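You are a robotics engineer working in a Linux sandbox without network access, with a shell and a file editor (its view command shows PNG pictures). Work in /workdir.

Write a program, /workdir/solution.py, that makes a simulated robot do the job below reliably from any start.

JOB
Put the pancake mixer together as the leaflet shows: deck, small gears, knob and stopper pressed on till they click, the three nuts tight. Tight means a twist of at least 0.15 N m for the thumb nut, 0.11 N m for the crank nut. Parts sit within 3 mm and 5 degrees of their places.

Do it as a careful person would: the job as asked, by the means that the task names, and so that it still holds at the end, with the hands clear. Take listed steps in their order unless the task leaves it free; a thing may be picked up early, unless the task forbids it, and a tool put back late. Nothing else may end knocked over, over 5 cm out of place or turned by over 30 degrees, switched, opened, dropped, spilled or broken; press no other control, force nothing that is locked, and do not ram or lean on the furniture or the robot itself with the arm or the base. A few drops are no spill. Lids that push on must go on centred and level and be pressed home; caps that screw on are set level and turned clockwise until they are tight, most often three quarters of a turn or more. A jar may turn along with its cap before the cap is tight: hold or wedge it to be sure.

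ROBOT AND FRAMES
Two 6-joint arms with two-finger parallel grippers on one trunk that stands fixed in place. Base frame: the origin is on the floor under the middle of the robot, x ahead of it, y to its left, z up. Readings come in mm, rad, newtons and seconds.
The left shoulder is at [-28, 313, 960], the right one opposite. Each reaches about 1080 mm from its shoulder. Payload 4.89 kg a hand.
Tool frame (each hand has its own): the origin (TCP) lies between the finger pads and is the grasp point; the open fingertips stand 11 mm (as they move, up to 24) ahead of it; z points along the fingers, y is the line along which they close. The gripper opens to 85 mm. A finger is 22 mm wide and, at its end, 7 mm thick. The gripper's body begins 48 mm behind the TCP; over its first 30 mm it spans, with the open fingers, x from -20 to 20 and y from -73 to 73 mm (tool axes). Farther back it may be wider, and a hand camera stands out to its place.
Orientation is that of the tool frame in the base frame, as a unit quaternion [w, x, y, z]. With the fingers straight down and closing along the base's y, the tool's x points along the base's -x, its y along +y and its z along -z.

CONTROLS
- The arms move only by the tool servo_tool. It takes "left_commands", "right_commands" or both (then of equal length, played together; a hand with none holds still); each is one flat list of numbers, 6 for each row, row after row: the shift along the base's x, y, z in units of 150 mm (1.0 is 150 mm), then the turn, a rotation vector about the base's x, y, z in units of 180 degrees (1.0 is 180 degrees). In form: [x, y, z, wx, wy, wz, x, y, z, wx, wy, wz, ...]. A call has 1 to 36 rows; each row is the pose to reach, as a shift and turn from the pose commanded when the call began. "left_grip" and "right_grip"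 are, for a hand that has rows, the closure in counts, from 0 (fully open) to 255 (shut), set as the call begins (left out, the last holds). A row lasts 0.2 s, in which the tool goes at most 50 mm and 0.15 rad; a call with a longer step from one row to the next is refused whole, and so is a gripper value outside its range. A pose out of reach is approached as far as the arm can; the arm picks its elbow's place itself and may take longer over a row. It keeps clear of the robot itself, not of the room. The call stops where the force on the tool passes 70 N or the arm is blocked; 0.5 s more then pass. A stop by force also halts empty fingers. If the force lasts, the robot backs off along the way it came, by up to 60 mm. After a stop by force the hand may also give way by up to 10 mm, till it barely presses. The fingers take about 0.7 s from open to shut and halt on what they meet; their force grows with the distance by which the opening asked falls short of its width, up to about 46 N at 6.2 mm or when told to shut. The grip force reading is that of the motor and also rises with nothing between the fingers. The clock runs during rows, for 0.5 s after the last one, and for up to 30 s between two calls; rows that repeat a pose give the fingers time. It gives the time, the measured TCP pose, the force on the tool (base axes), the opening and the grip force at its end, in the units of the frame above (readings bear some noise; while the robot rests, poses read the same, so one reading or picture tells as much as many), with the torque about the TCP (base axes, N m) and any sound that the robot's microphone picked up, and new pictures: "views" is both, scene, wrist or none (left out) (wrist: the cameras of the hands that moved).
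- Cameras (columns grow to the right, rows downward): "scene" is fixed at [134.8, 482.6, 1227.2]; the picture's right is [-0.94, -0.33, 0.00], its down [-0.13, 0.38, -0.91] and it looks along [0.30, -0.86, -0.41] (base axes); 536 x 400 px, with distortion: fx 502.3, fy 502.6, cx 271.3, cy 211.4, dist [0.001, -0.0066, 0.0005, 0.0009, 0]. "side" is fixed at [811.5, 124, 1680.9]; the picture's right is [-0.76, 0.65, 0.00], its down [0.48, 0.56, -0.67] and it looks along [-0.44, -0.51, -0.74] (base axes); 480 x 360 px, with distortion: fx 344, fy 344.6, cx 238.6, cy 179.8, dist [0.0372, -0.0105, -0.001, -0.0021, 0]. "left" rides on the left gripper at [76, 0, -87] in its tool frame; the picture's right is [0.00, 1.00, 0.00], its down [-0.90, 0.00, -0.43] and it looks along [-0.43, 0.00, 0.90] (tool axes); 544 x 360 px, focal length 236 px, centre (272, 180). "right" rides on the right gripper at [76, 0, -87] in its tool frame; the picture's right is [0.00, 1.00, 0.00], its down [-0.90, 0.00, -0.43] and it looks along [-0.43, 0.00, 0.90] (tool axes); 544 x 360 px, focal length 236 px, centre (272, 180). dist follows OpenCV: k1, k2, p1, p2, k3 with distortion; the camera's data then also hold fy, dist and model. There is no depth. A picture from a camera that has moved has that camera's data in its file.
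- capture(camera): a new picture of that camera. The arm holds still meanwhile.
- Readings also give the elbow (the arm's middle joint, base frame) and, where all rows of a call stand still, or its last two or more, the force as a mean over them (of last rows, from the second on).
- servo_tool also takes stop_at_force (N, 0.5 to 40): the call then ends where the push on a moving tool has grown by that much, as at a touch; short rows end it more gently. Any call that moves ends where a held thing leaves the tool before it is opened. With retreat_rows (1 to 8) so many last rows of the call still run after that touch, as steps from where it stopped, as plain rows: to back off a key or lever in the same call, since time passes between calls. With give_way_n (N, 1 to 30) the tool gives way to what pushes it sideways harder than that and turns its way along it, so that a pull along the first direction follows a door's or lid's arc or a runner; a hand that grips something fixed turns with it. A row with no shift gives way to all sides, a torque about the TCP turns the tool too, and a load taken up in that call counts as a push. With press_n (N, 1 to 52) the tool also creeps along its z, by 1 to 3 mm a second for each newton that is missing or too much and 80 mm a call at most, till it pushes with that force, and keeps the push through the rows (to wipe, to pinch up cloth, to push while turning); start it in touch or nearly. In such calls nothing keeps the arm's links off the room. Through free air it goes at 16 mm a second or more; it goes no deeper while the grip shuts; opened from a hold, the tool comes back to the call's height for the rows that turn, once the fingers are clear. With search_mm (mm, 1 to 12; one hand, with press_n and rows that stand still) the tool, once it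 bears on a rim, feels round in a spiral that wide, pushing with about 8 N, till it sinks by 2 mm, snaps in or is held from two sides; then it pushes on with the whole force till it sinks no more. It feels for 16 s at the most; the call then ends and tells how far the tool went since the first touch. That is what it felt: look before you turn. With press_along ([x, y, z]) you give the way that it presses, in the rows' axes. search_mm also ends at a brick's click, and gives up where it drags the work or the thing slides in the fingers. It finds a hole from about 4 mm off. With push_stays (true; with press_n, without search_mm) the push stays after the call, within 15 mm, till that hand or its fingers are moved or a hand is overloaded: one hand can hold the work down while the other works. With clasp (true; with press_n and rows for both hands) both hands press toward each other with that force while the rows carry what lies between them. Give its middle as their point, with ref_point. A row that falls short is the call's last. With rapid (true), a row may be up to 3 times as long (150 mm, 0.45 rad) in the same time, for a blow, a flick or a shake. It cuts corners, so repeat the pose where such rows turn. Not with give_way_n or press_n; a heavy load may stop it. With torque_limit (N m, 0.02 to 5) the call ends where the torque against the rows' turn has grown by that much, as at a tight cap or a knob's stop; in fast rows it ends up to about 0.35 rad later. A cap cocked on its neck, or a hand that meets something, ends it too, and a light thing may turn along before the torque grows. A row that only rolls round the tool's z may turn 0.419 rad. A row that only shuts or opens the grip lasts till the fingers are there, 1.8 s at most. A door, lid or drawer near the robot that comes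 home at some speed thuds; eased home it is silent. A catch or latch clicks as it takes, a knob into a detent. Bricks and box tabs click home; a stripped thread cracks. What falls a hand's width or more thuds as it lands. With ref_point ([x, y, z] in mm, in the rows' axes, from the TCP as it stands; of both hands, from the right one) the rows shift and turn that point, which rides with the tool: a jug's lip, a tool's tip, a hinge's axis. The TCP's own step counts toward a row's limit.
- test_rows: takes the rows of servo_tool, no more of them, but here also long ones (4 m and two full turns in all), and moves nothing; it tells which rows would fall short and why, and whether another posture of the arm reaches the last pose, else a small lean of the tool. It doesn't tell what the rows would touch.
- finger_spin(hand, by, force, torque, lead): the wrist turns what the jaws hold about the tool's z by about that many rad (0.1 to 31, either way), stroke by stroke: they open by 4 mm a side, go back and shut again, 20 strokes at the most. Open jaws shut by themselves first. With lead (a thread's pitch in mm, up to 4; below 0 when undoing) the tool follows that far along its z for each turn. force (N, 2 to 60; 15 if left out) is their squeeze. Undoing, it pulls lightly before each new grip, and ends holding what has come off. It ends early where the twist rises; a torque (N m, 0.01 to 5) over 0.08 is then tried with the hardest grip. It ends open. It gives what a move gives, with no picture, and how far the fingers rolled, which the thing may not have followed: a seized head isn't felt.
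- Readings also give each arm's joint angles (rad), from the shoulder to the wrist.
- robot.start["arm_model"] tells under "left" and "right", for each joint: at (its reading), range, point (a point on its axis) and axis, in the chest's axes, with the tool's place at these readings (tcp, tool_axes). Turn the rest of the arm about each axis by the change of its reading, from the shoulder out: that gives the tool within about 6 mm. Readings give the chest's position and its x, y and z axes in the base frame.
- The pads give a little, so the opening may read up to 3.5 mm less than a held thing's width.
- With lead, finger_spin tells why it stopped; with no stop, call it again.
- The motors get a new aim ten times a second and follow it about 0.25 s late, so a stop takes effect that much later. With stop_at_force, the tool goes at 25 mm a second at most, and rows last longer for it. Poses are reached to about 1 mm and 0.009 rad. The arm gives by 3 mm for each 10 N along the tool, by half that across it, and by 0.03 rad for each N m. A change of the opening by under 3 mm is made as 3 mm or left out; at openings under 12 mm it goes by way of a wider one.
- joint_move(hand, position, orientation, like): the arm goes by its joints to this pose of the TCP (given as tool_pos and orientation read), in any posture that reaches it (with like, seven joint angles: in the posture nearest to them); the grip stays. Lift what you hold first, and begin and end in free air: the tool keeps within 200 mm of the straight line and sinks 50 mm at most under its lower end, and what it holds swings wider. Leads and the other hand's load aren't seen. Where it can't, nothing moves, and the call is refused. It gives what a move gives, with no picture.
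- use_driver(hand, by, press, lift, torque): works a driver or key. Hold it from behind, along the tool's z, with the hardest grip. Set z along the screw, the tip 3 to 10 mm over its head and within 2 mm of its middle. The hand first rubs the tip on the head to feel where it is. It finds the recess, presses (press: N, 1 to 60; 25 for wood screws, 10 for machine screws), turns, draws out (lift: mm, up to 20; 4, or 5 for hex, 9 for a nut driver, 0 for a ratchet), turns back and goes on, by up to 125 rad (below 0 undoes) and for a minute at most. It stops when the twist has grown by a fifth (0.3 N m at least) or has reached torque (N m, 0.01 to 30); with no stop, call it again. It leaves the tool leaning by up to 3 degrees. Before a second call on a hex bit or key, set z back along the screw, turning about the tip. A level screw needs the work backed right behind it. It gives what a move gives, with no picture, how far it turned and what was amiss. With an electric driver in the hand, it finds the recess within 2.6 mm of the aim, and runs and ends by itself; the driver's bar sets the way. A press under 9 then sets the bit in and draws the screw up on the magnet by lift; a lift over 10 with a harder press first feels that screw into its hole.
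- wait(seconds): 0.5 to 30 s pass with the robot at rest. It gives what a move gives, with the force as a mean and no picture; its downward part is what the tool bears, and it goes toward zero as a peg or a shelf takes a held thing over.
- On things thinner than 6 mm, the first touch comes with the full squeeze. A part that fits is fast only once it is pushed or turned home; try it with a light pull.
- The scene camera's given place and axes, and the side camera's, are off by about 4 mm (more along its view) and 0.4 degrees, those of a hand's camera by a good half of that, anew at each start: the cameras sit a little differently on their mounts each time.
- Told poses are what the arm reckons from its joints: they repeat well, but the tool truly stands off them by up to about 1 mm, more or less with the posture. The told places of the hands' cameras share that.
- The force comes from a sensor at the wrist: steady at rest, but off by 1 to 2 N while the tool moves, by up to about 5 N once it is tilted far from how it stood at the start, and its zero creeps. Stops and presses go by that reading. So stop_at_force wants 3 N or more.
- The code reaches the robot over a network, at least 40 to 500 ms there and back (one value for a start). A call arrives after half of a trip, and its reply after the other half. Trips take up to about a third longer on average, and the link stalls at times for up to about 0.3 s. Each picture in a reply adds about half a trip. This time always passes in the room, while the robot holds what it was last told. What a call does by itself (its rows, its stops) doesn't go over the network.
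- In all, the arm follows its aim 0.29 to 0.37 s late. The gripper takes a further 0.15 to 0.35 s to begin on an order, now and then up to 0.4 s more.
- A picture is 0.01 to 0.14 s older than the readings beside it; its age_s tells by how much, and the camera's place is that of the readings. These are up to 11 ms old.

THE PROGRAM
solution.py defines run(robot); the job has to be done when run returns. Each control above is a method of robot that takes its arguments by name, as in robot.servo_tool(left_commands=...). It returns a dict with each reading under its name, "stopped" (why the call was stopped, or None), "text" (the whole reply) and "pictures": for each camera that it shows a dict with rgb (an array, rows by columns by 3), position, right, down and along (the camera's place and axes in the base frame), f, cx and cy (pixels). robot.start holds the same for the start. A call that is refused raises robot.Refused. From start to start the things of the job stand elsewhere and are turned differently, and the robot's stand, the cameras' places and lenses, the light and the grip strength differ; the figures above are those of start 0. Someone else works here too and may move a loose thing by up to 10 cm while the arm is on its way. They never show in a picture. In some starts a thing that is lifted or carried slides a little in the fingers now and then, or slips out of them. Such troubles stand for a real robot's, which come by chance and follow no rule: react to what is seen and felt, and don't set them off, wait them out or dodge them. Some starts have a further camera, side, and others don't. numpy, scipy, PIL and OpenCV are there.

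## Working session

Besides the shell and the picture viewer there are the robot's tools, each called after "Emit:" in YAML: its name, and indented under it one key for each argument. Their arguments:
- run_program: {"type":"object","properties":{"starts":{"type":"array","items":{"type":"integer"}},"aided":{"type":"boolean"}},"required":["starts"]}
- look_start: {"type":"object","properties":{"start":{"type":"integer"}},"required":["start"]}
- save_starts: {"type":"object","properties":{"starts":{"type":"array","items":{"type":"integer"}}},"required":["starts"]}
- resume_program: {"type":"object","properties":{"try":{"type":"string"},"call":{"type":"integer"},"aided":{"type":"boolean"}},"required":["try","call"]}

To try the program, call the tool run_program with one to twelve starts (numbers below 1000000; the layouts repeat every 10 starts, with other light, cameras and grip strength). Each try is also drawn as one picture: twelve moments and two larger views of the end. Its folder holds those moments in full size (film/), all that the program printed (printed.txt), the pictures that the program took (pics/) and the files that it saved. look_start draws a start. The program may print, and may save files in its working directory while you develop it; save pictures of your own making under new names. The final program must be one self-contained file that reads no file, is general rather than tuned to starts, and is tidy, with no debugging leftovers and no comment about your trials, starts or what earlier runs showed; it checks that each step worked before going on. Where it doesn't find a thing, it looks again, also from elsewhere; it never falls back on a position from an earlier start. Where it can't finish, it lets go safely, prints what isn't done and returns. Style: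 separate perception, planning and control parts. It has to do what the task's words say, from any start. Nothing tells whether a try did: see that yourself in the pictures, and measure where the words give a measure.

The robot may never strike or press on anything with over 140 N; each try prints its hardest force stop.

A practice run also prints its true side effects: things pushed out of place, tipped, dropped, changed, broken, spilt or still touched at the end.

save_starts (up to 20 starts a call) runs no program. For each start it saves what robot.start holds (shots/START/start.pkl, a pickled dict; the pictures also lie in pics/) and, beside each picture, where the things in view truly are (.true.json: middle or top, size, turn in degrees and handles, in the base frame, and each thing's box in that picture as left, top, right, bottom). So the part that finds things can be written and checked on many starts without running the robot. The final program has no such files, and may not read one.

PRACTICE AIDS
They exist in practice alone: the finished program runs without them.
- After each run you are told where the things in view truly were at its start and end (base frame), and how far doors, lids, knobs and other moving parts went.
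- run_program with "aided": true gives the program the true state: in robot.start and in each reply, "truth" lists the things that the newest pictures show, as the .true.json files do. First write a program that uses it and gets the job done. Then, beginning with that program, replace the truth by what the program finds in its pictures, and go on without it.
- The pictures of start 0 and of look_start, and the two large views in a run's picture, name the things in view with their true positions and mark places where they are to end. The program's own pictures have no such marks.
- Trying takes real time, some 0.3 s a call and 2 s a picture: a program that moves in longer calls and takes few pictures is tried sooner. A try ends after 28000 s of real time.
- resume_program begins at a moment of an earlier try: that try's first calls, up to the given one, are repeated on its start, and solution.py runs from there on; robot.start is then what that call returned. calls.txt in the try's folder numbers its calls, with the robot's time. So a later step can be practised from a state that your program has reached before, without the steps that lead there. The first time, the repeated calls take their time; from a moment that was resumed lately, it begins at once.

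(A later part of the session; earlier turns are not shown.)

```bash
cd /workdir && ls -la . src dev data && wc -l src/*.py
```

```text
.:
total 120
drwxr-xr-x 10 agent agent  4096 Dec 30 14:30 .
drwxr-xr-x 22 root  root   4096 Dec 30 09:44 ..
drwxr-xr-x  2 agent agent  4096 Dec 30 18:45 data
drwxr-xr-x  2 agent agent  4096 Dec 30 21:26 dev
-rw-r--r--  1 agent agent   661 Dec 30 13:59 dump.py
-rw-r--r--  1 agent agent   597 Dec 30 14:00 geo.py
drwxr-xr-x  2 agent agent  4096 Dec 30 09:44 pics
drwxr-xr-x 30 agent agent  4096 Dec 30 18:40 runs
drwxr-xr-x 22 agent agent  4096 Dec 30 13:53 shots
-rw-r--r--  1 agent agent 66333 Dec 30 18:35 solution.py
drwxr-xr-x  2 agent agent  4096 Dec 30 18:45 src
drwxr-xr-x  3 agent agent  4096 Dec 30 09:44 start0
drwxr-xr-x  2 agent agent  4096 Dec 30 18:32 tmp

data:
total 380568
drwxr-xr-x  2 agent agent     4096 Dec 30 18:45 .
drwxr-xr-x 10 agent agent     4096 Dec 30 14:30 ..
-rw-r--r--  1 agent agent 38967532 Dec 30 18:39 d0.pkl
-rw-r--r--  1 agent agent 38962627 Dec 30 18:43 d1.pkl
-rw-r--r--  1 agent agent 38967302 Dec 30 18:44 d2.pkl
-rw-r--r--  1 agent agent 38967145 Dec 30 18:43 d3.pkl
-rw-r--r--  1 agent agent 38967134 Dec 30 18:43 d4.pkl
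-rw-r--r--  1 agent agent 38965900 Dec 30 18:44 d5.pkl
-rw-r--r--  1 agent agent 38967405 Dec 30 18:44 d6.pkl
-rw-r--r--  1 agent agent 38966549 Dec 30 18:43 d7.pkl
-rw-r--r--  1 agent agent 38966743 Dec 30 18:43 d8.pkl
-rw-r--r--  1 agent agent 38965591 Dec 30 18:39 d9.pkl

dev:
total 136
drwxr-xr-x  2 agent agent 4096 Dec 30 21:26 .
drwxr-xr-x 10 agent agent 4096 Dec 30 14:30 ..
-rw-r--r--  1 agent agent 1426 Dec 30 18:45 base.py
-rw-r--r--  1 agent agent 2779 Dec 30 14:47 cal.py
-rw-r--r--  1 agent agent 1750 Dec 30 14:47 cal2.py
-rw-r--r--  1 agent agent 4516 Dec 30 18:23 dims.py
-rw-r--r--  1 agent agent  469 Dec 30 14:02 e1.py
-rw-r--r--  1 agent agent 1138 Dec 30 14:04 e2.py
-rw-r--r--  1 agent agent 2160 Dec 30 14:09 e3.py
-rw-r--r--  1 agent agent 3856 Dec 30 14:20 e4.py
-rw-r--r--  1 agent agent 2108 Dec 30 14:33 e5.py
-rw-r--r--  1 agent agent 4658 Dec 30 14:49 e6.py
-rw-r--r--  1 agent agent 7651 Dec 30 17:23 e7.py
-rw-r--r--  1 agent agent 2030 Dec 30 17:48 e8.py
-rw-r--r--  1 agent agent 2599 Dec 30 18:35 e9.py
-rw-r--r--  1 agent agent 1412 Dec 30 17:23 h0.py
-rw-r--r--  1 agent agent 1578 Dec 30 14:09 lib0.py
-rw-r--r--  1 agent agent 1758 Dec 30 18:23 old_parts.py
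-rw-r--r--  1 agent agent 1527 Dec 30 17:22 t1.py
-rw-r--r--  1 agent agent 2092 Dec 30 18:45 t10.py
-rw-r--r--  1 agent agent 3026 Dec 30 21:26 t11.py
-rw-r--r--  1 agent agent  247 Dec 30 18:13 t2.py
-rw-r--r--  1 agent agent 1702 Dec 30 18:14 t3.py
-rw-r--r--  1 agent agent  323 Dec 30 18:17 t4.py
-rw-r--r--  1 agent agent 1085 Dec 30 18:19 t5.py
-rw-r--r--  1 agent agent 1426 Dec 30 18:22 t6.py
-rw-r--r--  1 agent agent 1076 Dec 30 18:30 t7.py
-rw-r--r--  1 agent agent  964 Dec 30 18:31 t8.py
-rw-r--r--  1 agent agent 1859 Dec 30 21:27 t9.py
-rw-r--r--  1 agent agent 1898 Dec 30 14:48 teeth.py
-rw-r--r--  1 agent agent  697 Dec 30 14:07 view.py

src:
total 96
drwxr-xr-x  2 agent agent  4096 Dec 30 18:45 .
drwxr-xr-x 10 agent agent  4096 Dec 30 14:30 ..
-rw-r--r--  1 agent agent  2399 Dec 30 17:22 00_head.py
-rw-r--r--  1 agent agent  8858 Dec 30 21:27 10_shapes.py
-rw-r--r--  1 agent agent  1675 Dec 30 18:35 12_gripper.py
-rw-r--r--  1 agent agent  4597 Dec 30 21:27 15_parts.py
-rw-r--r--  1 agent agent  6656 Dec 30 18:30 20_fit.py
-rw-r--r--  1 agent agent  2244 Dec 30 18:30 22_camera.py
-rw-r--r--  1 agent agent  5023 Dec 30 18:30 24_colour.py
-rw-r--r--  1 agent agent  3818 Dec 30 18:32 26_room.py
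-rw-r--r--  1 agent agent 10669 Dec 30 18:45 28_recognise.py
-rw-r--r--  1 agent agent  4860 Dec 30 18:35 40_kin.py
-rw-r--r--  1 agent agent  7100 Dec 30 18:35 42_scene.py
-rw-r--r--  1 agent agent  3860 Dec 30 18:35 60_arm.py
-rw-r--r--  1 agent agent  2499 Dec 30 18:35 62_eyes.py
   95 src/00_head.py
  164 src/10_shapes.py
   39 src/12_gripper.py
   95 src/15_parts.py
  134 src/20_fit.py
   41 src/22_camera.py
   95 src/24_colour.py
   70 src/26_room.py
  201 src/28_recognise.py
   88 src/40_kin.py
  134 src/42_scene.py
   90 src/60_arm.py
   55 src/62_eyes.py
 1301 total
```

```bash
cd /workdir && cat src/00_head.py src/10_shapes.py src/12_gripper.py src/15_parts.py
```

```text
"""Puts the pancake mixer together in the leaflet's order, with the right hand and its camera.

Lengths are in mm and angles in rad. A pose is a 4 x 4 matrix. A part's own frame has its origin
in the middle of its underside and its z along the axis on which it is fitted.
"""
import functools
import itertools
from dataclasses import dataclass, field

import cv2
import numpy as np
from scipy import ndimage
from scipy.spatial.transform import Rotation

# ======================================================================================
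# Geometry
# ======================================================================================

EX, EY, EZ = np.eye(3)
rad = np.radians


class Trouble(Exception):
    """A step did not work as planned."""


def unit(v):
    v = np.asarray(v, float)
    return v / np.maximum(np.linalg.norm(v, axis=-1, keepdims=True), 1e-9)


def turn(vector):
    return Rotation.from_rotvec(vector).as_matrix()


def turn_between(a, b):
    """The rotation vector that takes the orientation of pose a to that of pose b."""
    return Rotation.from_matrix(b[:3, :3] @ a[:3, :3].T).as_rotvec()


def swing(a, b):
    """The smallest rotation that takes direction a to direction b."""
    axis = np.cross(a, b)
    if np.linalg.norm(axis) < 1e-9:
        axis = np.cross(a, EX if abs(a[0]) < 0.9 else EY)
    return turn(unit(axis) * angle(a, b))


def angle(a, b):
    return np.arccos(np.clip(np.sum(unit(a) * unit(b), axis=-1), -1, 1))


def wrap(a, period=2 * np.pi):
    return (a + period / 2) % period - period / 2


def heading(a):
    return np.array([np.cos(a), np.sin(a), 0.0])


def pose(position=(0, 0, 0), rotation=None):
    matrix = np.eye(4)
    matrix[:3, 3] = position
    if rotation is not None:
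        matrix[:3, :3] = rotation
    return matrix


def level(position, yaw=0.0):
    return pose(position, turn(EZ * yaw))


def shifted(matrix, shift):
    return pose(matrix[:3, 3] + shift, matrix[:3, :3])


def inverse(matrix):
    return pose(-matrix[:3, :3].T @ matrix[:3, 3], matrix[:3, :3].T)


def apply(matrix, points):
    return np.asarray(points, float) @ matrix[:3, :3].T + matrix[:3, 3]


def yaw_of(matrix):
    return np.arctan2(matrix[1, 0], matrix[0, 0])


def tilt_of(matrix):
    return angle(matrix[:3, 2], EZ)


def grid(*axes):
    return np.stack(np.meshgrid(*axes, indexing="ij"), -1).reshape(-1, len(axes)).astype(float)


# ======================================================================================
# Shapes
# ======================================================================================


@dataclass(frozen=True)
class Lathe:
    """A round body, given by (height, radius) pairs. `to` sweeps its axis along a line, `spread` over a rectangle."""
    profile: tuple
    at: tuple = (0, 0)
    to: tuple = None
    taper: float = 0.0
    spread: tuple = None
    teeth: int = 0
    coloured: bool = True
    airy: bool = False

    def tooth(self, bearing):
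        """How far the outline lies inside the circle of the teeth's tips."""
        if not self.teeth:
            return 0.0
        phase = np.abs(wrap(bearing * self.teeth)) / np.pi
        return -np.interp(phase, (0.2, 0.8), (0, 4.5))

    def distance(self, points):
        heights, radii = np.array(self.profile, float).T
        x, y, z = points[..., 0] - self.at[0], points[..., 1] - self.at[1], points[..., 2]
        radius = np.interp(z, heights, radii)
        if self.to:
            dx, dy = np.subtract(self.to, self.at)
            share = np.clip((x * dx + y * dy) / (dx * dx + dy * dy), 0, 1)
            x, y, radius = x - share * dx, y - share * dy, radius + share * self.taper
        if self.spread:
            x, y = np.maximum(np.abs(x) - self.spread[0], 0), np.maximum(np.abs(y) - self.spread[1], 0)
        if self.teeth:
            radius = radius + self.tooth(np.arctan2(y, x))
        side, end = np.hypot(x, y) - radius, np.maximum(heights[0] - z, z - heights[-1])
        return np.where((side > 0) & (end > 0), np.hypot(side, end), np.maximum(side, end))

    def ends(self):
        """The corners of the swept axis, each with what it adds to the radius."""
        if self.spread:
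            return [(corner, 0.0) for corner in np.unique(grid((-1, 1), (-1, 1)) * self.spread, axis=0)]
        return [(self.at, 0.0)] + ([(self.to, self.taper)] if self.to else [])

    def outline(self, height, radius, spacing):
        """Evenly spaced points around the body at one height, with their tangents."""
        bearings = np.linspace(-np.pi, np.pi, 1441)
        ring = np.c_[np.cos(bearings), np.sin(bearings)]
        circles = np.array([centre + ring * np.reshape(radius + extra + self.tooth(bearings), (-1, 1))
                            for centre, extra in self.ends()])
        line = circles[np.sum(circles * ring, -1).argmax(0), np.arange(len(ring))]
        line = np.vstack([line[:-1], line[:1]])
        length = np.r_[0, np.cumsum(np.linalg.norm(np.diff(line, axis=0), axis=1))]
        marks = np.linspace(0, length[-1], max(12, int(length[-1] / spacing)), endpoint=False)

        def along(s):
            return np.column_stack([np.interp(s % length[-1], length, c) for c in line.T] + [np.full(len(s), height)])

        return along(marks), unit(along(marks + 0.2) - along(marks - 0.2))

    def creases(self):
        """The profile's corners that show as edges."""
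        line = np.array(self.profile, float)
        steps = np.diff(line, axis=0)
        bends = angle(steps[:-1], steps[1:]) > rad(25)
        return [] if self.airy else line[np.r_[True, bends, True]]

    def flanks(self, eye, spacing):
        """Points on the lines along which the body's side turns away from the eye, with their tangents."""
        found = []
        for (centre, extra), sign in itertools.product([] if self.teeth else self.ends(), (-1, 1)):
            offset, line = eye[:2] - centre, []
            for (low, below), (high, above) in zip(self.profile, self.profile[1:]):
                slope = (above - below) / (high - low)
                cosine = (below + extra + slope * (eye[2] - low)) / max(np.hypot(*offset), 1e-6)
                bearing = np.arctan2(offset[1], offset[0]) + sign * np.arccos(np.clip(cosine, -1, 1))
                is_side = high - low > 1
                line += [(low, below, bearing, is_side and abs(cosine) < 0.95), (high, above, bearing, is_side)]
            for index, (a, b) in enumerate(zip(line, line[1:])):
                if a[3] and (index % 2 == 0 or line[index + 2][3] and (a[0], a[1]) not in map(tuple, self.creases())):
                    count = int(np.hypot(b[0] - a[0], a[1] * (b[2] - a[2])) / spacing + 0.5)
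                    height, radius, bearing = np.linspace(a[:3], b[:3], 2 * count + 1).T
                    points = np.c_[centre + (radius + extra)[:, None] * np.c_[np.cos(bearing), np.sin(bearing)], height]
                    found.append((points[1::2], unit(points[2::2] - points[:-1:2])))
        return found


class Shape:
    """Bodies less holes. `period` is the yaw after which it looks the same (0 if round).

    `skin` holds points all over it; `core` is the middle of the bodies that have the part's colour.
    """

    def __init__(self, bodies, holes=(), period=0.0, spacing=2.0):
        self.bodies, self.holes, self.period, self.spacing = list(bodies), list(holes), period, spacing
        slices = [(b, pair) for b in self.bodies for pair in zip(b.profile, b.profile[1:]) if pair[1][0] - pair[0][0] > 0.1]
        self.hulls = [np.vstack([b.outline(*corner, max(spacing, corner[1] / 4))[0] for corner in pair])
                      for b, pair in slices]
        self.tinted = [hull for hull, (b, _) in zip(self.hulls, slices) if b.coloured]
        self.skin = np.vstack([b.outline(z, np.interp(z, *np.array(b.profile).T), 5.0)[0] for b in self.bodies
                               for z in np.union1d(np.array(b.profile)[:, 0],
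                                                   np.arange(b.profile[0][0], b.profile[-1][0], 6.0))])
        low, high = self.skin.min(0), self.skin.max(0)
        self.middle, self.half_size, self.height = (low + high) / 2, (high - low) / 2, high[2]
        self.radius = np.linalg.norm(self.skin - self.middle, axis=1).max()
        tinted = np.vstack(self.tinted)
        self.core = (tinted.min(0) + tinted.max(0)) / 2
        self.core_radius = np.linalg.norm(tinted - self.core, axis=1).max()
        rims = [lathe.outline(*corner, spacing) for lathe in self.bodies + self.holes for corner in lathe.creases()]
        points, tangents = (np.vstack(column) for column in zip(*rims))
        real = (np.abs(self.distance(points)) < 0.15) | (self._hollow(points) < 0.15)
        self.rims = points[real], tangents[real]

    def _hollow(self, points):
        return np.min([np.full(points.shape[:-1], np.inf)] + [hole.distance(points) for hole in self.holes], axis=0)

    def distance(self, points, airy=True):
        """Signed distance from the surface, with the holes filled; `airy` counts wire cages as solid."""
        return np.min([b.distance(points) for b in self.bodies if airy or not b.airy], axis=0)

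    def hides(self, points, eye, depth=0.25):
        """Which points are hidden from the eye by this shape; all in the shape's frame."""
        rays = unit(eye - points)
        closest = np.sum((self.middle - points) * rays, 1)
        miss = np.linalg.norm(points + closest[:, None] * rays - self.middle, axis=1)
        hidden = np.zeros(len(points), bool)
        near = (miss < self.radius) & (closest > -self.radius)
        if near.any():
            begin = np.maximum(closest[near] - self.radius, 0)[:, None]
            steps = begin + 0.8 + 2 * self.radius * np.linspace(0, 1, int(12 + self.radius / 2)) ** 1.6
            probes = points[near, None] + steps[..., None] * rays[near, None]
            solid = self.distance(probes, airy=False) < -depth
            if self.holes:
                solid[solid] = self._hollow(probes[solid]) > depth
            hidden[near] = solid.any(1)
        return hidden

    def edges(self, eye):
        """The edge points that an eye at this place sees, with their tangents."""
        far = np.linalg.norm(eye - self.middle)
        return self._edges(tuple(np.round((eye - self.middle) / far * 12)), round(5 * np.log(far)))

    @functools.lru_cache(maxsize=3000)
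    def _edges(self, direction, log_distance):
        eye = self.middle + unit(direction) * np.exp(log_distance / 5)
        flanks = [line for body in self.bodies for line in body.flanks(eye, self.spacing)]
        points, tangents = self.rims
        if flanks:
            extra, directions = (np.vstack(column) for column in zip(*flanks))
            real = np.abs(self.distance(extra)) < 0.15
            points, tangents = np.vstack([points, extra[real]]), np.vstack([tangents, directions[real]])
        seen = ~self.hides(points, eye)
        return points[seen], tangents[seen]


def rod(low, high, radius, **more):
    return Lathe(((low, radius), (high, radius)), **more)


def steps(*levels, **more):
    """A body of stacked cylinders, each given as (low, high, radius)."""
    return Lathe(tuple(corner for low, high, r in levels for corner in ((low + 1e-3, r), (high, r))), **more)


OPEN = 85.0


def box_corners(box):
    return grid(*box)


def box_points(box, spacing):
    """Points all over the faces of a box, given by its ranges in x, y and z."""
    points = grid(*(np.linspace(low, high, 2 + int((high - low) / spacing)) for low, high in box))
    return points[np.isclose(points[:, :, None], np.array(box, float)).any((1, 2))]


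def fingertip(opening):
    """How far the fingertips stand ahead of the TCP; the fingers swing on links."""
    link = 57.15
    return 24 - link + np.sqrt(link ** 2 - (opening / 2 - 5.8) ** 2)


def gripper_boxes(opening):
    """Boxes that cover the fingers and boxes that cover the rest of the hand, in the tool frame."""
    half, tip = opening / 2, fingertip(opening)
    wide = max(half + 32, 62)
    finger = [((-11, 11), (half, half + 7), (tip - 37.5, tip)),
              ((-7.5, 7.5), (half + 7, half + 13), (tip - 30, tip - 5.5)),
              ((-13.5, 13.5), (half + 7, half + 20), (tip - 40, tip - 30)),
              ((-20, 20), (half + 1, half + 32), (tip - 58, tip - 38))]
    hand = [((-20, 20), (-wide, wide), (-80, -48)), ((-20, 20), (half + 1, wide), (-48, max(tip - 52, -47))),
            ((-20, 20), (-wide, -half - 1), (-48, max(tip - 52, -47))), ((-38, 38), (-55, 55), (-155, -80)),
            ((-60, -36), (-18, 18), (-114, -70)), ((38, 100), (-22, 22), (-120, -80))]
    return finger + [(x, (-y[1], -y[0]), z) for x, y, z in finger], hand


@functools.lru_cache(maxsize=None)
def gripper_points(opening):
    fingers, hand = gripper_boxes(opening)
    return np.vstack([box_points(b, 4 if i % 4 < 2 else 8) for i, b in enumerate(fingers)]), np.vstack([box_points(b, 14) for b in hand])

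# ======================================================================================
# The things of the job
# ======================================================================================

TABLE = 740.0
BOARD_TOP = TABLE + 8.7


@dataclass(frozen=True)
class Band:
    """A place where the pads can close on a part. `across` is the bearing of the closing line, if it matters."""
    height: float
    width: float
    at: tuple = (0, 0)
    across: float = None


@dataclass(frozen=True, eq=False)
class Kind:
    """A sort of thing. `leans` are the tilts (degrees) from which a search for its pose begins.

    It is fitted with the pads on its first band and the fingertips at the height `tips`.
    """
    name: str
    shape: Shape
    colour: str
    count: int = 1
    leans: tuple = tuple(range(0, 181, 18))
    bands: tuple = ()
    tips: float = 0.0


BOARD = Kind("board", Shape([rod(0, 9, 14, spread=(121, 111))], period=np.pi, spacing=12), "blue")
CUP = Kind("cup", Shape([rod(0, 36, 18.2)], [rod(3, 36, 14)], spacing=2.5), "blue")
CUP_PLACES = ((-100, 90, 9), (-25, 90, 9))
BOWL = Kind("bowl", Shape([Lathe(((0, 72), (101, 85), (101.01, 87), (105, 87)))], [Lathe(((4, 70), (105, 81)))],
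                          spacing=6), "cream")
DECK = Kind("deck",
            Shape([steps((0, 8, 80), (8, 12, 87)), steps((12, 62, 6), (62, 73, 3), coloured=False),
                   rod(12, 48, 3, at=(70, 0), coloured=False), rod(12, 48, 3, at=(-70, 0), coloured=False)],
                  [rod(8, 12, 14.6, at=(42, 0)), rod(8, 12, 14.6, at=(-42, 0)), rod(8, 12, 12.6, at=(0, -60))],
                  period=2 * np.pi, spacing=4),
            "pale", leans=(0,), bands=(Band(30, 12),), tips=15)
STOPPER = Kind("stopper", Shape([steps((0, 7.4, 12.2), (7.4, 10, 16), (10, 23, 8))]),
               "green", bands=(Band(17, 16), Band(8.5, 32)), tips=11.5)
BEATER = Kind("beater",
              Shape([steps((78, 87, 14), (87, 94.5, 17.9), (94.5, 106, 5)),
                     Lathe(((0, 8), (6, 12), (60, 12), (72, 3), (78, 3)), coloured=False, airy=True)], spacing=2.5),
              "dark", 2, leans=(0, 84), bands=(Band(101, 10), Band(90.5, 35.6)), tips=96.5)
SMALL_GEAR = Kind("small gear", Shape([rod(0, 12.3, 14, teeth=12)], [rod(0, 12.3, 5)], period=rad(30), spacing=1.5),
                  "orange", 2, leans=tuple(range(0, 91, 18)), bands=(Band(6.5, 23),), tips=2)
LARGE_GEAR = Kind("large gear",
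                  Shape([rod(0, 8, 11), rod(8, 19.8, 32, teeth=30), steps((19.8, 37.3, 11), (37.3, 50, 9))], [rod(0, 50, 6.2)],
                        period=rad(12)),
                  "orange", bands=(Band(30, 22), Band(13, 59)), tips=22)
COVER = Kind("cover",
             Shape([rod(0, 24.7, 38, spread=(46, 0)), rod(24.7, 36.4, 17)],
                   [rod(0, 22, 35, spread=(46, 0)), rod(22, 36.4, 11.4), rod(22, 24.7, 3.5, at=(70, 0)),
                    rod(22, 24.7, 3.5, at=(-70, 0))], period=np.pi, spacing=4),
             "red", leans=(0, 12, 180), bands=(Band(31, 34), Band(14, 76, across=np.pi / 2)), tips=25.5)
THUMB_NUT = Kind("thumb nut", Shape([rod(0, 4, 8), Lathe(((4, 11.9), (13.7, 11.9), (16, 11.1)))], [rod(0, 10, 3)], spacing=1.5),
                 "dark", 2, bands=(Band(10, 24),), tips=4.5)
CRANK = Kind("crank arm",
             Shape([rod(0, 12, 15, to=(55, 0), taper=-4.5), rod(12, 28, 4.9, at=(55, 0), coloured=False)],
                   [rod(0, 12, 9.3)], period=2 * np.pi, spacing=2.5),
             "red", leans=(0, 22, 85, 160),
             bands=(Band(6, 30, across=np.pi / 2), Band(6, 26, (25, 0), np.pi / 2), Band(21, 10, (55, 0))), tips=1.5)
CRANK_NUT = Kind("crank nut", Shape([Lathe(((0, 13.4), (3, 13.4), (4.5, 12.2), (13.7, 12.1), (16, 11.2)))], [rod(0, 10, 3)], spacing=1.5),
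                 "pale", bands=(Band(10, 24),), tips=4.5)
KNOB = Kind("knob", Shape([Lathe(((0, 9.9), (8, 12.3), (20, 13.5), (25, 12.8), (29.7, 11.1)))], [rod(0, 16, 5)], spacing=1.5),
            "tan", bands=(Band(19, 26.5),), tips=10)
LARGEST_FIRST = (DECK, COVER, LARGE_GEAR, CRANK, BEATER, KNOB, STOPPER, SMALL_GEAR, THUMB_NUT, CRANK_NUT)


@dataclass(eq=False)
class Thing:
    kind: Kind
    pose: np.ndarray
    fitted: bool = False

    @property
    def shape(self):
        return self.kind.shape

    @property
    def place(self):
        return apply(self.pose, self.shape.core)

    def distance(self, points):
        return self.shape.distance(apply(inverse(self.pose), points))

    def hides(self, points, eye):
        back = inverse(self.pose)
        return self.shape.hides(apply(back, points), apply(back, eye), depth=0.0)
```

```bash
cd /workdir && cat src/20_fit.py src/22_camera.py src/24_colour.py src/26_room.py
```

```text
# ======================================================================================
# Perception: pictures and the fitting of shapes to them
# ======================================================================================


def sample(image, pixels):
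    """Bilinear samples of an image at an array of (column, row) places."""
    if not pixels.size:
        return np.zeros(pixels.shape[:-1] + image.shape[2:], np.float32)
    flat = pixels.reshape(len(pixels), -1, 2).astype(np.float32)
    values = cv2.remap(image, flat[..., 0], flat[..., 1], cv2.INTER_LINEAR, borderMode=cv2.BORDER_REPLICATE)
    return values.reshape(pixels.shape[:-1] + image.shape[2:])


class Lens:
    """A pinhole camera at a pose whose axes are the picture's right, its down and the way it looks."""

    def __init__(self, camera, focal, centre):
        self.camera, self.focal, self.centre = camera, focal, np.array(centre, float)

    @property
    def eye(self):
        return self.camera[:3, 3]

    def depth(self, points):
        return (points - self.eye) @ self.camera[:3, 2]

    def project(self, points):
        local = (points - self.eye) @ self.camera[:3, :3]
        return self.centre + self.focal * local[..., :2] / np.maximum(local[..., 2:], 1.0)

    def rays(self, pixels):
        flat = (np.asarray(pixels, float) - self.centre) / self.focal
        return unit(np.concatenate([flat, np.ones_like(flat[..., :1])], -1)) @ self.camera[:3, :3].T

    def at_height(self, pixels, height):
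        rays = self.rays(pixels)
        return self.eye + rays * ((height - self.eye[2]) / np.minimum(rays[..., 2:], -1e-3))


class View(Lens):
    """A picture of the hand camera. `free` marks the pixels that the gripper does not cover."""

    def __init__(self, rgb, tool, mount, focal, centre, free):
        super().__init__(tool @ mount, focal, centre)
        self.tool, self.layers = tool, {}
        self.image = cv2.GaussianBlur(rgb.astype(np.float32), (0, 0), 0.6)
        self.free = free.astype(np.float32)
        self.free[:3] = self.free[-3:] = self.free[:, :3] = self.free[:, -3:] = 0
        self.floor = 0.25 * np.percentile(self.image, 80)

    def shows(self, points):
        return sample(self.free, self.project(points)) > 0.99

    def trace(self, points, tangents):
        """Where edge points fall in the picture, and the directions across the edge there."""
        pixels = self.project(points)
        along = unit(self.project(points + 0.1 * tangents) - pixels)
        return pixels, np.c_[-along[:, 1], along[:, 0]]

    def find_edges(self, pixels, normals, reach):
        """For each place: how far along its normal the nearest clear edge lies, and that edge's contrast."""
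        across = np.arange(-reach - 1.0, reach + 1.01, 0.5)
        sideways = np.array([-0.7, 0.0, 0.7])[:, None, None] * np.c_[normals[:, 1], -normals[:, 0]][:, None, None]
        lines = pixels[:, None, None] + across[:, None] * normals[:, None, None] + sideways
        profile = sample(self.image, lines).mean(1)
        slope = np.linalg.norm(profile[:, 2:] - profile[:, :-2], axis=-1)
        contrast = slope / (profile[:, 1:-1].mean(-1) + self.floor)
        peaks = (slope[:, 1:-1] >= slope[:, :-2]) & (slope[:, 1:-1] > slope[:, 2:])
        merit = peaks * np.sqrt(contrast[:, 1:-1]) * np.exp(-0.5 * (across[2:-2] / (0.8 * reach)) ** 2)
        best, rows = merit.argmax(1) + 1, np.arange(len(pixels))
        before, peak, after = (slope[rows, best + k] for k in (-1, 0, 1))
        offset = across[1:-1][best] + 0.25 * (before - after) / np.minimum(before - 2 * peak + after, -1e-6)
        found = merit.max(1) > 0
        return np.where(found, offset, 0.0), np.where(found, contrast[rows, best], 0.0)


def visible_edges(thing, view, others=()):
    """The thing's edge points and tangents that show in the view, in the thing's frame."""
    points, tangents = thing.shape.edges(apply(inverse(thing.pose), view.eye))
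    world = apply(thing.pose, points)
    seen = view.shows(world) & (view.depth(world) > 20)
    for other in others:
        seen[seen] = ~other.hides(world[seen], view.eye)
    return points[seen], tangents[seen]


def edge_terms(placed, view, points, tangents, reach):
    """Edge points in the world, their offsets in pixels, their weights, and how a shift moves them."""
    world = apply(placed, points)
    pixels, normals = view.trace(world, tangents @ placed[:3, :3].T)
    offsets, contrast = view.find_edges(pixels, normals, reach)
    weights = np.clip((contrast - 0.015) / 0.1, 0, 1) / (1 + (offsets / (0.3 * reach)) ** 2)
    flat = (pixels - view.centre) / view.focal
    gain = np.c_[normals, -np.sum(normals * flat, 1)] @ view.camera[:3, :3].T
    return world, offsets, weights, gain * (view.focal / view.depth(world))[:, None]


def twisted(placed, pivot, twist):
    """The pose after a shift twist[:3] and a turn twist[3:] about the pivot."""
    rotation = turn(twist[3:])
    return pose(pivot + twist[:3] + rotation @ (placed[:3, 3] - pivot), rotation @ placed[:3, :3])


def stiffness(axes, shifts, turns):
    """A prior's information matrix, from its spreads along and about the given axes."""
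    matrix = np.zeros((6, 6))
    matrix[:3, :3] = axes @ np.diag(np.power(shifts, -2.0)) @ axes.T
    matrix[3:, 3:] = axes @ np.diag(np.power(turns, -2.0)) @ axes.T
    return matrix


LOOSE = stiffness(np.eye(3), (20, 20, 20), (1, 1, 1))


def refine(thing, views, others=(), reaches=(5, 3, 2), prior=LOOSE, pivot=None):
    """The thing, moved till its edges lie on those of the views. The prior holds it to where it was."""
    anchor = placed = thing.pose
    pivot = thing.shape.core if pivot is None else pivot
    for reach in reaches:
        edges = [(view, *visible_edges(Thing(thing.kind, placed), view, others)) for view in views]
        edges = [entry for entry in edges if len(entry[1]) > 5]
        for _ in range(3 if edges else 0):
            middle = apply(placed, pivot)
            world, offsets, weights, gain = (np.concatenate(column) for column in
                                             zip(*(edge_terms(placed, *entry, reach) for entry in edges)))
            rows = np.c_[gain, np.cross(world - middle, gain)]
            drift = np.r_[middle - apply(anchor, pivot), turn_between(anchor, placed)]
            system = rows.T @ (rows * weights[:, None]) + prior + 0.05 * LOOSE
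            if not thing.shape.period:
                system[3:, 3:] += 1e6 * np.outer(placed[:3, 2], placed[:3, 2])
            placed = twisted(placed, middle, np.linalg.solve(system, rows.T @ (weights * offsets) - prior @ drift))
    return Thing(thing.kind, placed)


NOMINAL_MOUNT = pose((75.7, 0, -87.3), [[0, -0.9026, -0.4304], [1, 0, 0], [0, -0.4304, 0.9026]])


class HandCamera:
    """Turns the hand camera's pictures into views, and finds out how the camera really sits on the hand."""

    def __init__(self):
        self.mount = NOMINAL_MOUNT

    def view(self, picture, tool, opening):
        lens = Lens(self.mount, picture["f"], (picture["cx"] - 0.5, picture["cy"] - 0.5))
        covered = np.zeros(picture["rgb"].shape[:2], np.uint8)
        fingers, hand = gripper_boxes(opening)
        for box in fingers + hand[:3]:
            cv2.fillConvexPoly(covered, cv2.convexHull(np.int32(np.round(lens.project(box_corners(box))))), 1)
        return View(picture["rgb"], tool, self.mount, lens.focal, lens.centre, cv2.dilate(covered, np.ones((7, 7))) == 0)

    def calibrate(self, thing, views):
        """Fits the mount and the thing's pose together, to views from several sides; returns the thing."""
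        placed = thing.pose
        prior = np.diag([0.01] * 6 + [1.0] * 3 + [1e5] * 3)
        for reach in (7, 5, 3, 2, 2):
            edges = [(view, *visible_edges(Thing(thing.kind, placed), view)) for view in views]
            for _ in range(3):
                error = inverse(NOMINAL_MOUNT) @ self.mount
                system, pull = prior.copy(), -prior @ np.r_[np.zeros(6), error[:3, 3], turn_between(np.eye(4), error)]
                for view, points, tangents in (entry for entry in edges if len(entry[1]) > 5):
                    world, offsets, weights, gain = edge_terms(placed, view, points, tangents, reach)
                    axes = view.camera[:3, :3]
                    rows = np.c_[gain, np.cross(world - placed[:3, 3], gain),
                                 -gain @ axes, -np.cross(world - view.eye, gain) @ axes]
                    system += rows.T @ (rows * weights[:, None])
                    pull += rows.T @ (weights * offsets)
                step = np.linalg.solve(system, pull)
                placed = twisted(placed, placed[:3, 3], step[:6])
                self.mount = self.mount @ pose(step[6:9], turn(step[9:]))
                for view in views:
                    view.camera = view.tool @ self.mount
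        return Thing(thing.kind, placed)

# ======================================================================================
# Perception: colours and top views
# ======================================================================================


def ramp(value, low, high):
    return np.clip((value - low) / (high - low), 0, 1).astype(np.float32)


def white_of(views):
    """The colour that the white table has in this light."""
    shades = []
    for view in views:
        pixels = view.image[view.free > 0][::7]
        dimmest = pixels.min(1)
        low, high = np.percentile(dimmest, [80, 95])
        shades.append(np.median(pixels[(dimmest >= low) & (dimmest <= high)], axis=0))
    return np.median(shades, axis=0).astype(np.float32)


def paint(view, white):
    """Gives the view its layers: for each colour how much each pixel has of it, and where edges are."""
    rgb = view.image / white + 0.025
    red, blue = np.log(rgb[..., 0] / rgb[..., 1]), np.log(rgb[..., 2] / rgb[..., 1])
    warmth, light = red - blue, rgb.mean(-1)
    neutral = ramp(np.abs(warmth), 0.36, 0.2) * ramp(np.abs(red + blue), 0.5, 0.3)
    warm = ramp(blue, -0.15, -0.3) * ramp(red, 0.05, 0.2) * ramp(red + blue, 0.45, 0.25)
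    dx, dy = (cv2.Sobel(np.log(rgb + 0.15), cv2.CV_32F, *order, scale=0.125) for order in ((1, 0), (0, 1)))
    view.layers = {
        "blue": ramp(-warmth, 0.2, 0.4) * ramp(blue, 0.05, 0.15),
        "red": ramp(red, 0.3, 0.55) * ramp(red + blue, 0.25, 0.45),
        "green": ramp(red, -0.2, -0.4) * ramp(blue, -0.05, -0.25),
        "orange": warm * ramp(warmth, 0.5, 0.9),
        "tan": warm * ramp(warmth, 1.25, 1.0),
        "cream": ramp(warmth, 0.08, 0.16) * ramp(warmth, 0.55, 0.4) * ramp(light, 0.2, 0.35),
        "dark": neutral * ramp(light, 0.46, 0.32),
        "pale": neutral * ramp(light, 0.36, 0.5),
        "edges": ramp(np.sqrt((dx ** 2 + dy ** 2).mean(-1)), 0.008, 0.03)}
    return view


class Sheet:
    """A grid of square cells in a plane, on which the layers of several views can be compared."""

    def __init__(self, frame, xs, ys, step):
        self.frame, self.step = frame @ pose((xs[0], ys[0], 0)), step
        self.size = (int((xs[1] - xs[0]) / step) + 1, int((ys[1] - ys[0]) / step) + 1)

    def points(self, cells, height=0.0):
        cells = np.asarray(cells, float)
        return apply(self.frame, np.concatenate([cells * self.step, np.full(cells.shape[:-1] + (1,), height)], -1))

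    def everywhere(self, height=0.0):
        return self.points(np.stack(np.meshgrid(*map(np.arange, self.size)), -1), height)

    def peak(self, response, height=0.0):
        _, value, _, cell = cv2.minMaxLoc(response)
        return self.points(cell, height), value

    def warp(self, view, layer, height=0.0):
        plane = np.column_stack([self.frame[:3, :2] * self.step, self.points((0, 0), height) - view.eye])
        lens = np.array([[view.focal, 0, view.centre[0]], [0, view.focal, view.centre[1]], [0, 0, 1]])
        return cv2.warpPerspective(layer, lens @ view.camera[:3, :3].T @ plane, self.size,
                                   flags=cv2.INTER_LINEAR | cv2.WARP_INVERSE_MAP)

    def mean(self, views, layers, height=0.0, weights=None):
        """The mean of one layer from each view; cells that few views show count for less."""
        weights = [view.free for view in views] if weights is None else weights
        total = sum(self.warp(view, layer * weight, height) for view, layer, weight in zip(views, layers, weights))
        return total / (0.3 + sum(self.warp(view, weight, height) for view, weight in zip(views, weights)))

    def disc_mean(self, image, radius):
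        reach = int(radius / self.step)
        kernel = (np.hypot(*np.mgrid[-reach:reach + 1, -reach:reach + 1]) <= radius / self.step).astype(np.float32)
        return cv2.filter2D(image, -1, kernel / kernel.sum(), borderType=cv2.BORDER_CONSTANT)

    def circles(self, views, radius, height, slack):
        """How much of a circle's outline the views show around each cell."""
        reach = int((radius + 3 * slack) / self.step)
        y, x = np.mgrid[-reach:reach + 1, -reach:reach + 1] * self.step
        ring = np.exp(-0.5 * ((np.hypot(x, y) - radius) / slack) ** 2 + 2j * np.arctan2(y, x))
        total, seen = 0j, 1.0
        for view in views:
            shown = cv2.erode(self.warp(view, view.free, height), np.ones((5, 5)))
            flat = self.warp(view, cv2.GaussianBlur(np.log(view.image[..., 0] + view.floor), (0, 0), 0.8), height)
            slope = cv2.Sobel(flat, cv2.CV_32F, 1, 0) + 1j * cv2.Sobel(flat, cv2.CV_32F, 0, 1)
            total, seen = total + shown * slope ** 2 / (np.abs(slope) ** 2 + 0.02), seen + shown
        ring /= np.abs(ring).sum()
        return sum(cv2.filter2D(np.float32(part(total / seen)), -1, np.float32(part(ring))) for part in (np.real, np.imag))


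def top_view(step, around=(650, -300), reach=(650, 900)):
    xs, ys = ((middle - half, middle + half) for middle, half in zip(around, reach))
    return Sheet(level((0, 0, TABLE)), xs, ys, step)

# ======================================================================================
# Perception: what stands on the table
# ======================================================================================

UPRIGHT = stiffness(np.eye(3), (20, 20, 0.05), (1e-4, 1e-4, 1))
LEAFLET_HALF, LEAFLET_HEIGHT, LEAFLET_LEAN = 210.0, 265.0, rad(29.5)
LEAFLET_RED_DRAWINGS = np.array([(-40, 58), (115, 58), (-84, 150)])


def edge_quality(thing, views, others=()):
    """How well the thing's edges show in the views, from 0 to 1."""
    edges = [(view, *visible_edges(thing, view, others)) for view in views]
    weights = [edge_terms(thing.pose, *entry, 2)[2] for entry in edges if len(entry[1])]
    return np.concatenate(weights + [np.zeros(8)]).mean()


def find_boards(views):
    """The two blue boards."""
    sheet, boards = top_view(3), []
    blue = sheet.mean(views, [view.layers["blue"] for view in views], 9)
    joined = cv2.morphologyEx(np.uint8(blue > 0.5), cv2.MORPH_OPEN, np.ones((3, 3)))
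    _, labels, stats, _ = cv2.connectedComponentsWithStats(cv2.dilate(joined, np.ones((15, 15))))
    for label in 1 + np.argsort(-stats[1:, cv2.CC_STAT_AREA])[:4]:
        middle, size, turned = cv2.minAreaRect(cv2.findNonZero(np.uint8(labels == label) * joined))
        if 210 < min(size) * sheet.step and max(size) * sheet.step < 320:
            guesses = [Thing(BOARD, level(sheet.points(middle), rad(turned + extra))) for extra in (0, 90)]
            fits = [refine(guess, views, reaches=(9, 5, 3), prior=UPRIGHT) for guess in guesses]
            boards.append(max(fits, key=lambda board: edge_quality(board, views)))
    return boards[:2]


def find_bowl(views, boards):
    sheet = top_view(4, np.mean([board.place for board in boards], axis=0), (300, 300))
    cream = sheet.mean(views, [view.layers["cream"] for view in views], 70)
    place, response = sheet.peak(sheet.circles(views, 85, 105, 4) * (0.3 + sheet.disc_mean(cream, 75)))
    return refine(Thing(BOWL, level(place)), views, reaches=(6, 4, 2), prior=UPRIGHT)


def find_cups(views, boards):
    """The two cups that one of the boards carries."""
    pairs = [[refine(Thing(CUP, board.pose @ level((0, 0, 0), yaw) @ level(place)), views, reaches=(3, 2), prior=UPRIGHT)
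              for place in CUP_PLACES] for board in boards for yaw in (0, np.pi)]
    return max(pairs, key=lambda pair: sum(edge_quality(cup, views) for cup in pair))


def find_leaflet(views, row):
    """The frame at the middle of the leaflet's lower edge, with y to its back; found by its red drawings."""
    across, up = LEAFLET_RED_DRAWINGS.T
    drawings = np.c_[across, up * np.sin(LEAFLET_LEAN), up * np.cos(LEAFLET_LEAN)]
    reds = [cv2.GaussianBlur(view.layers["red"], (0, 0), 6) - cv2.GaussianBlur(view.layers["red"], (0, 0), 20)
            for view in views]
    feet = apply(row, grid(np.arange(-160, 161, 4), np.arange(70, 340, 4), [0]))
    best = (-np.inf, None)
    for yaw in yaw_of(row) + rad(np.arange(-24, 25, 2)):
        points = feet[:, None] + drawings @ turn(EZ * yaw).T
        match = sum(sample(red * view.free, view.project(points)).sum(1) for view, red in zip(views, reds))
        best = max(best, (match.max(), level(feet[match.argmax()], yaw)), key=lambda entry: entry[0])
    return best[1]


def row_frame(boards, bowl, base):
    """The frame at the bowl whose x runs along the row of boards and whose y points away from the robot."""
    along = np.mean([wrap(yaw_of(board.pose) - yaw_of(boards[0].pose), np.pi / 2) for board in boards])
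    line = boards[1].place - boards[0].place
    bearing = np.arctan2(line[1], line[0])
    yaw = bearing + wrap(yaw_of(boards[0].pose) + along - bearing, np.pi / 2)
    if heading(yaw + np.pi / 2) @ (bowl.place - base) < 0:
        yaw += np.pi
    return level(bowl.pose[:3, 3], yaw)
```

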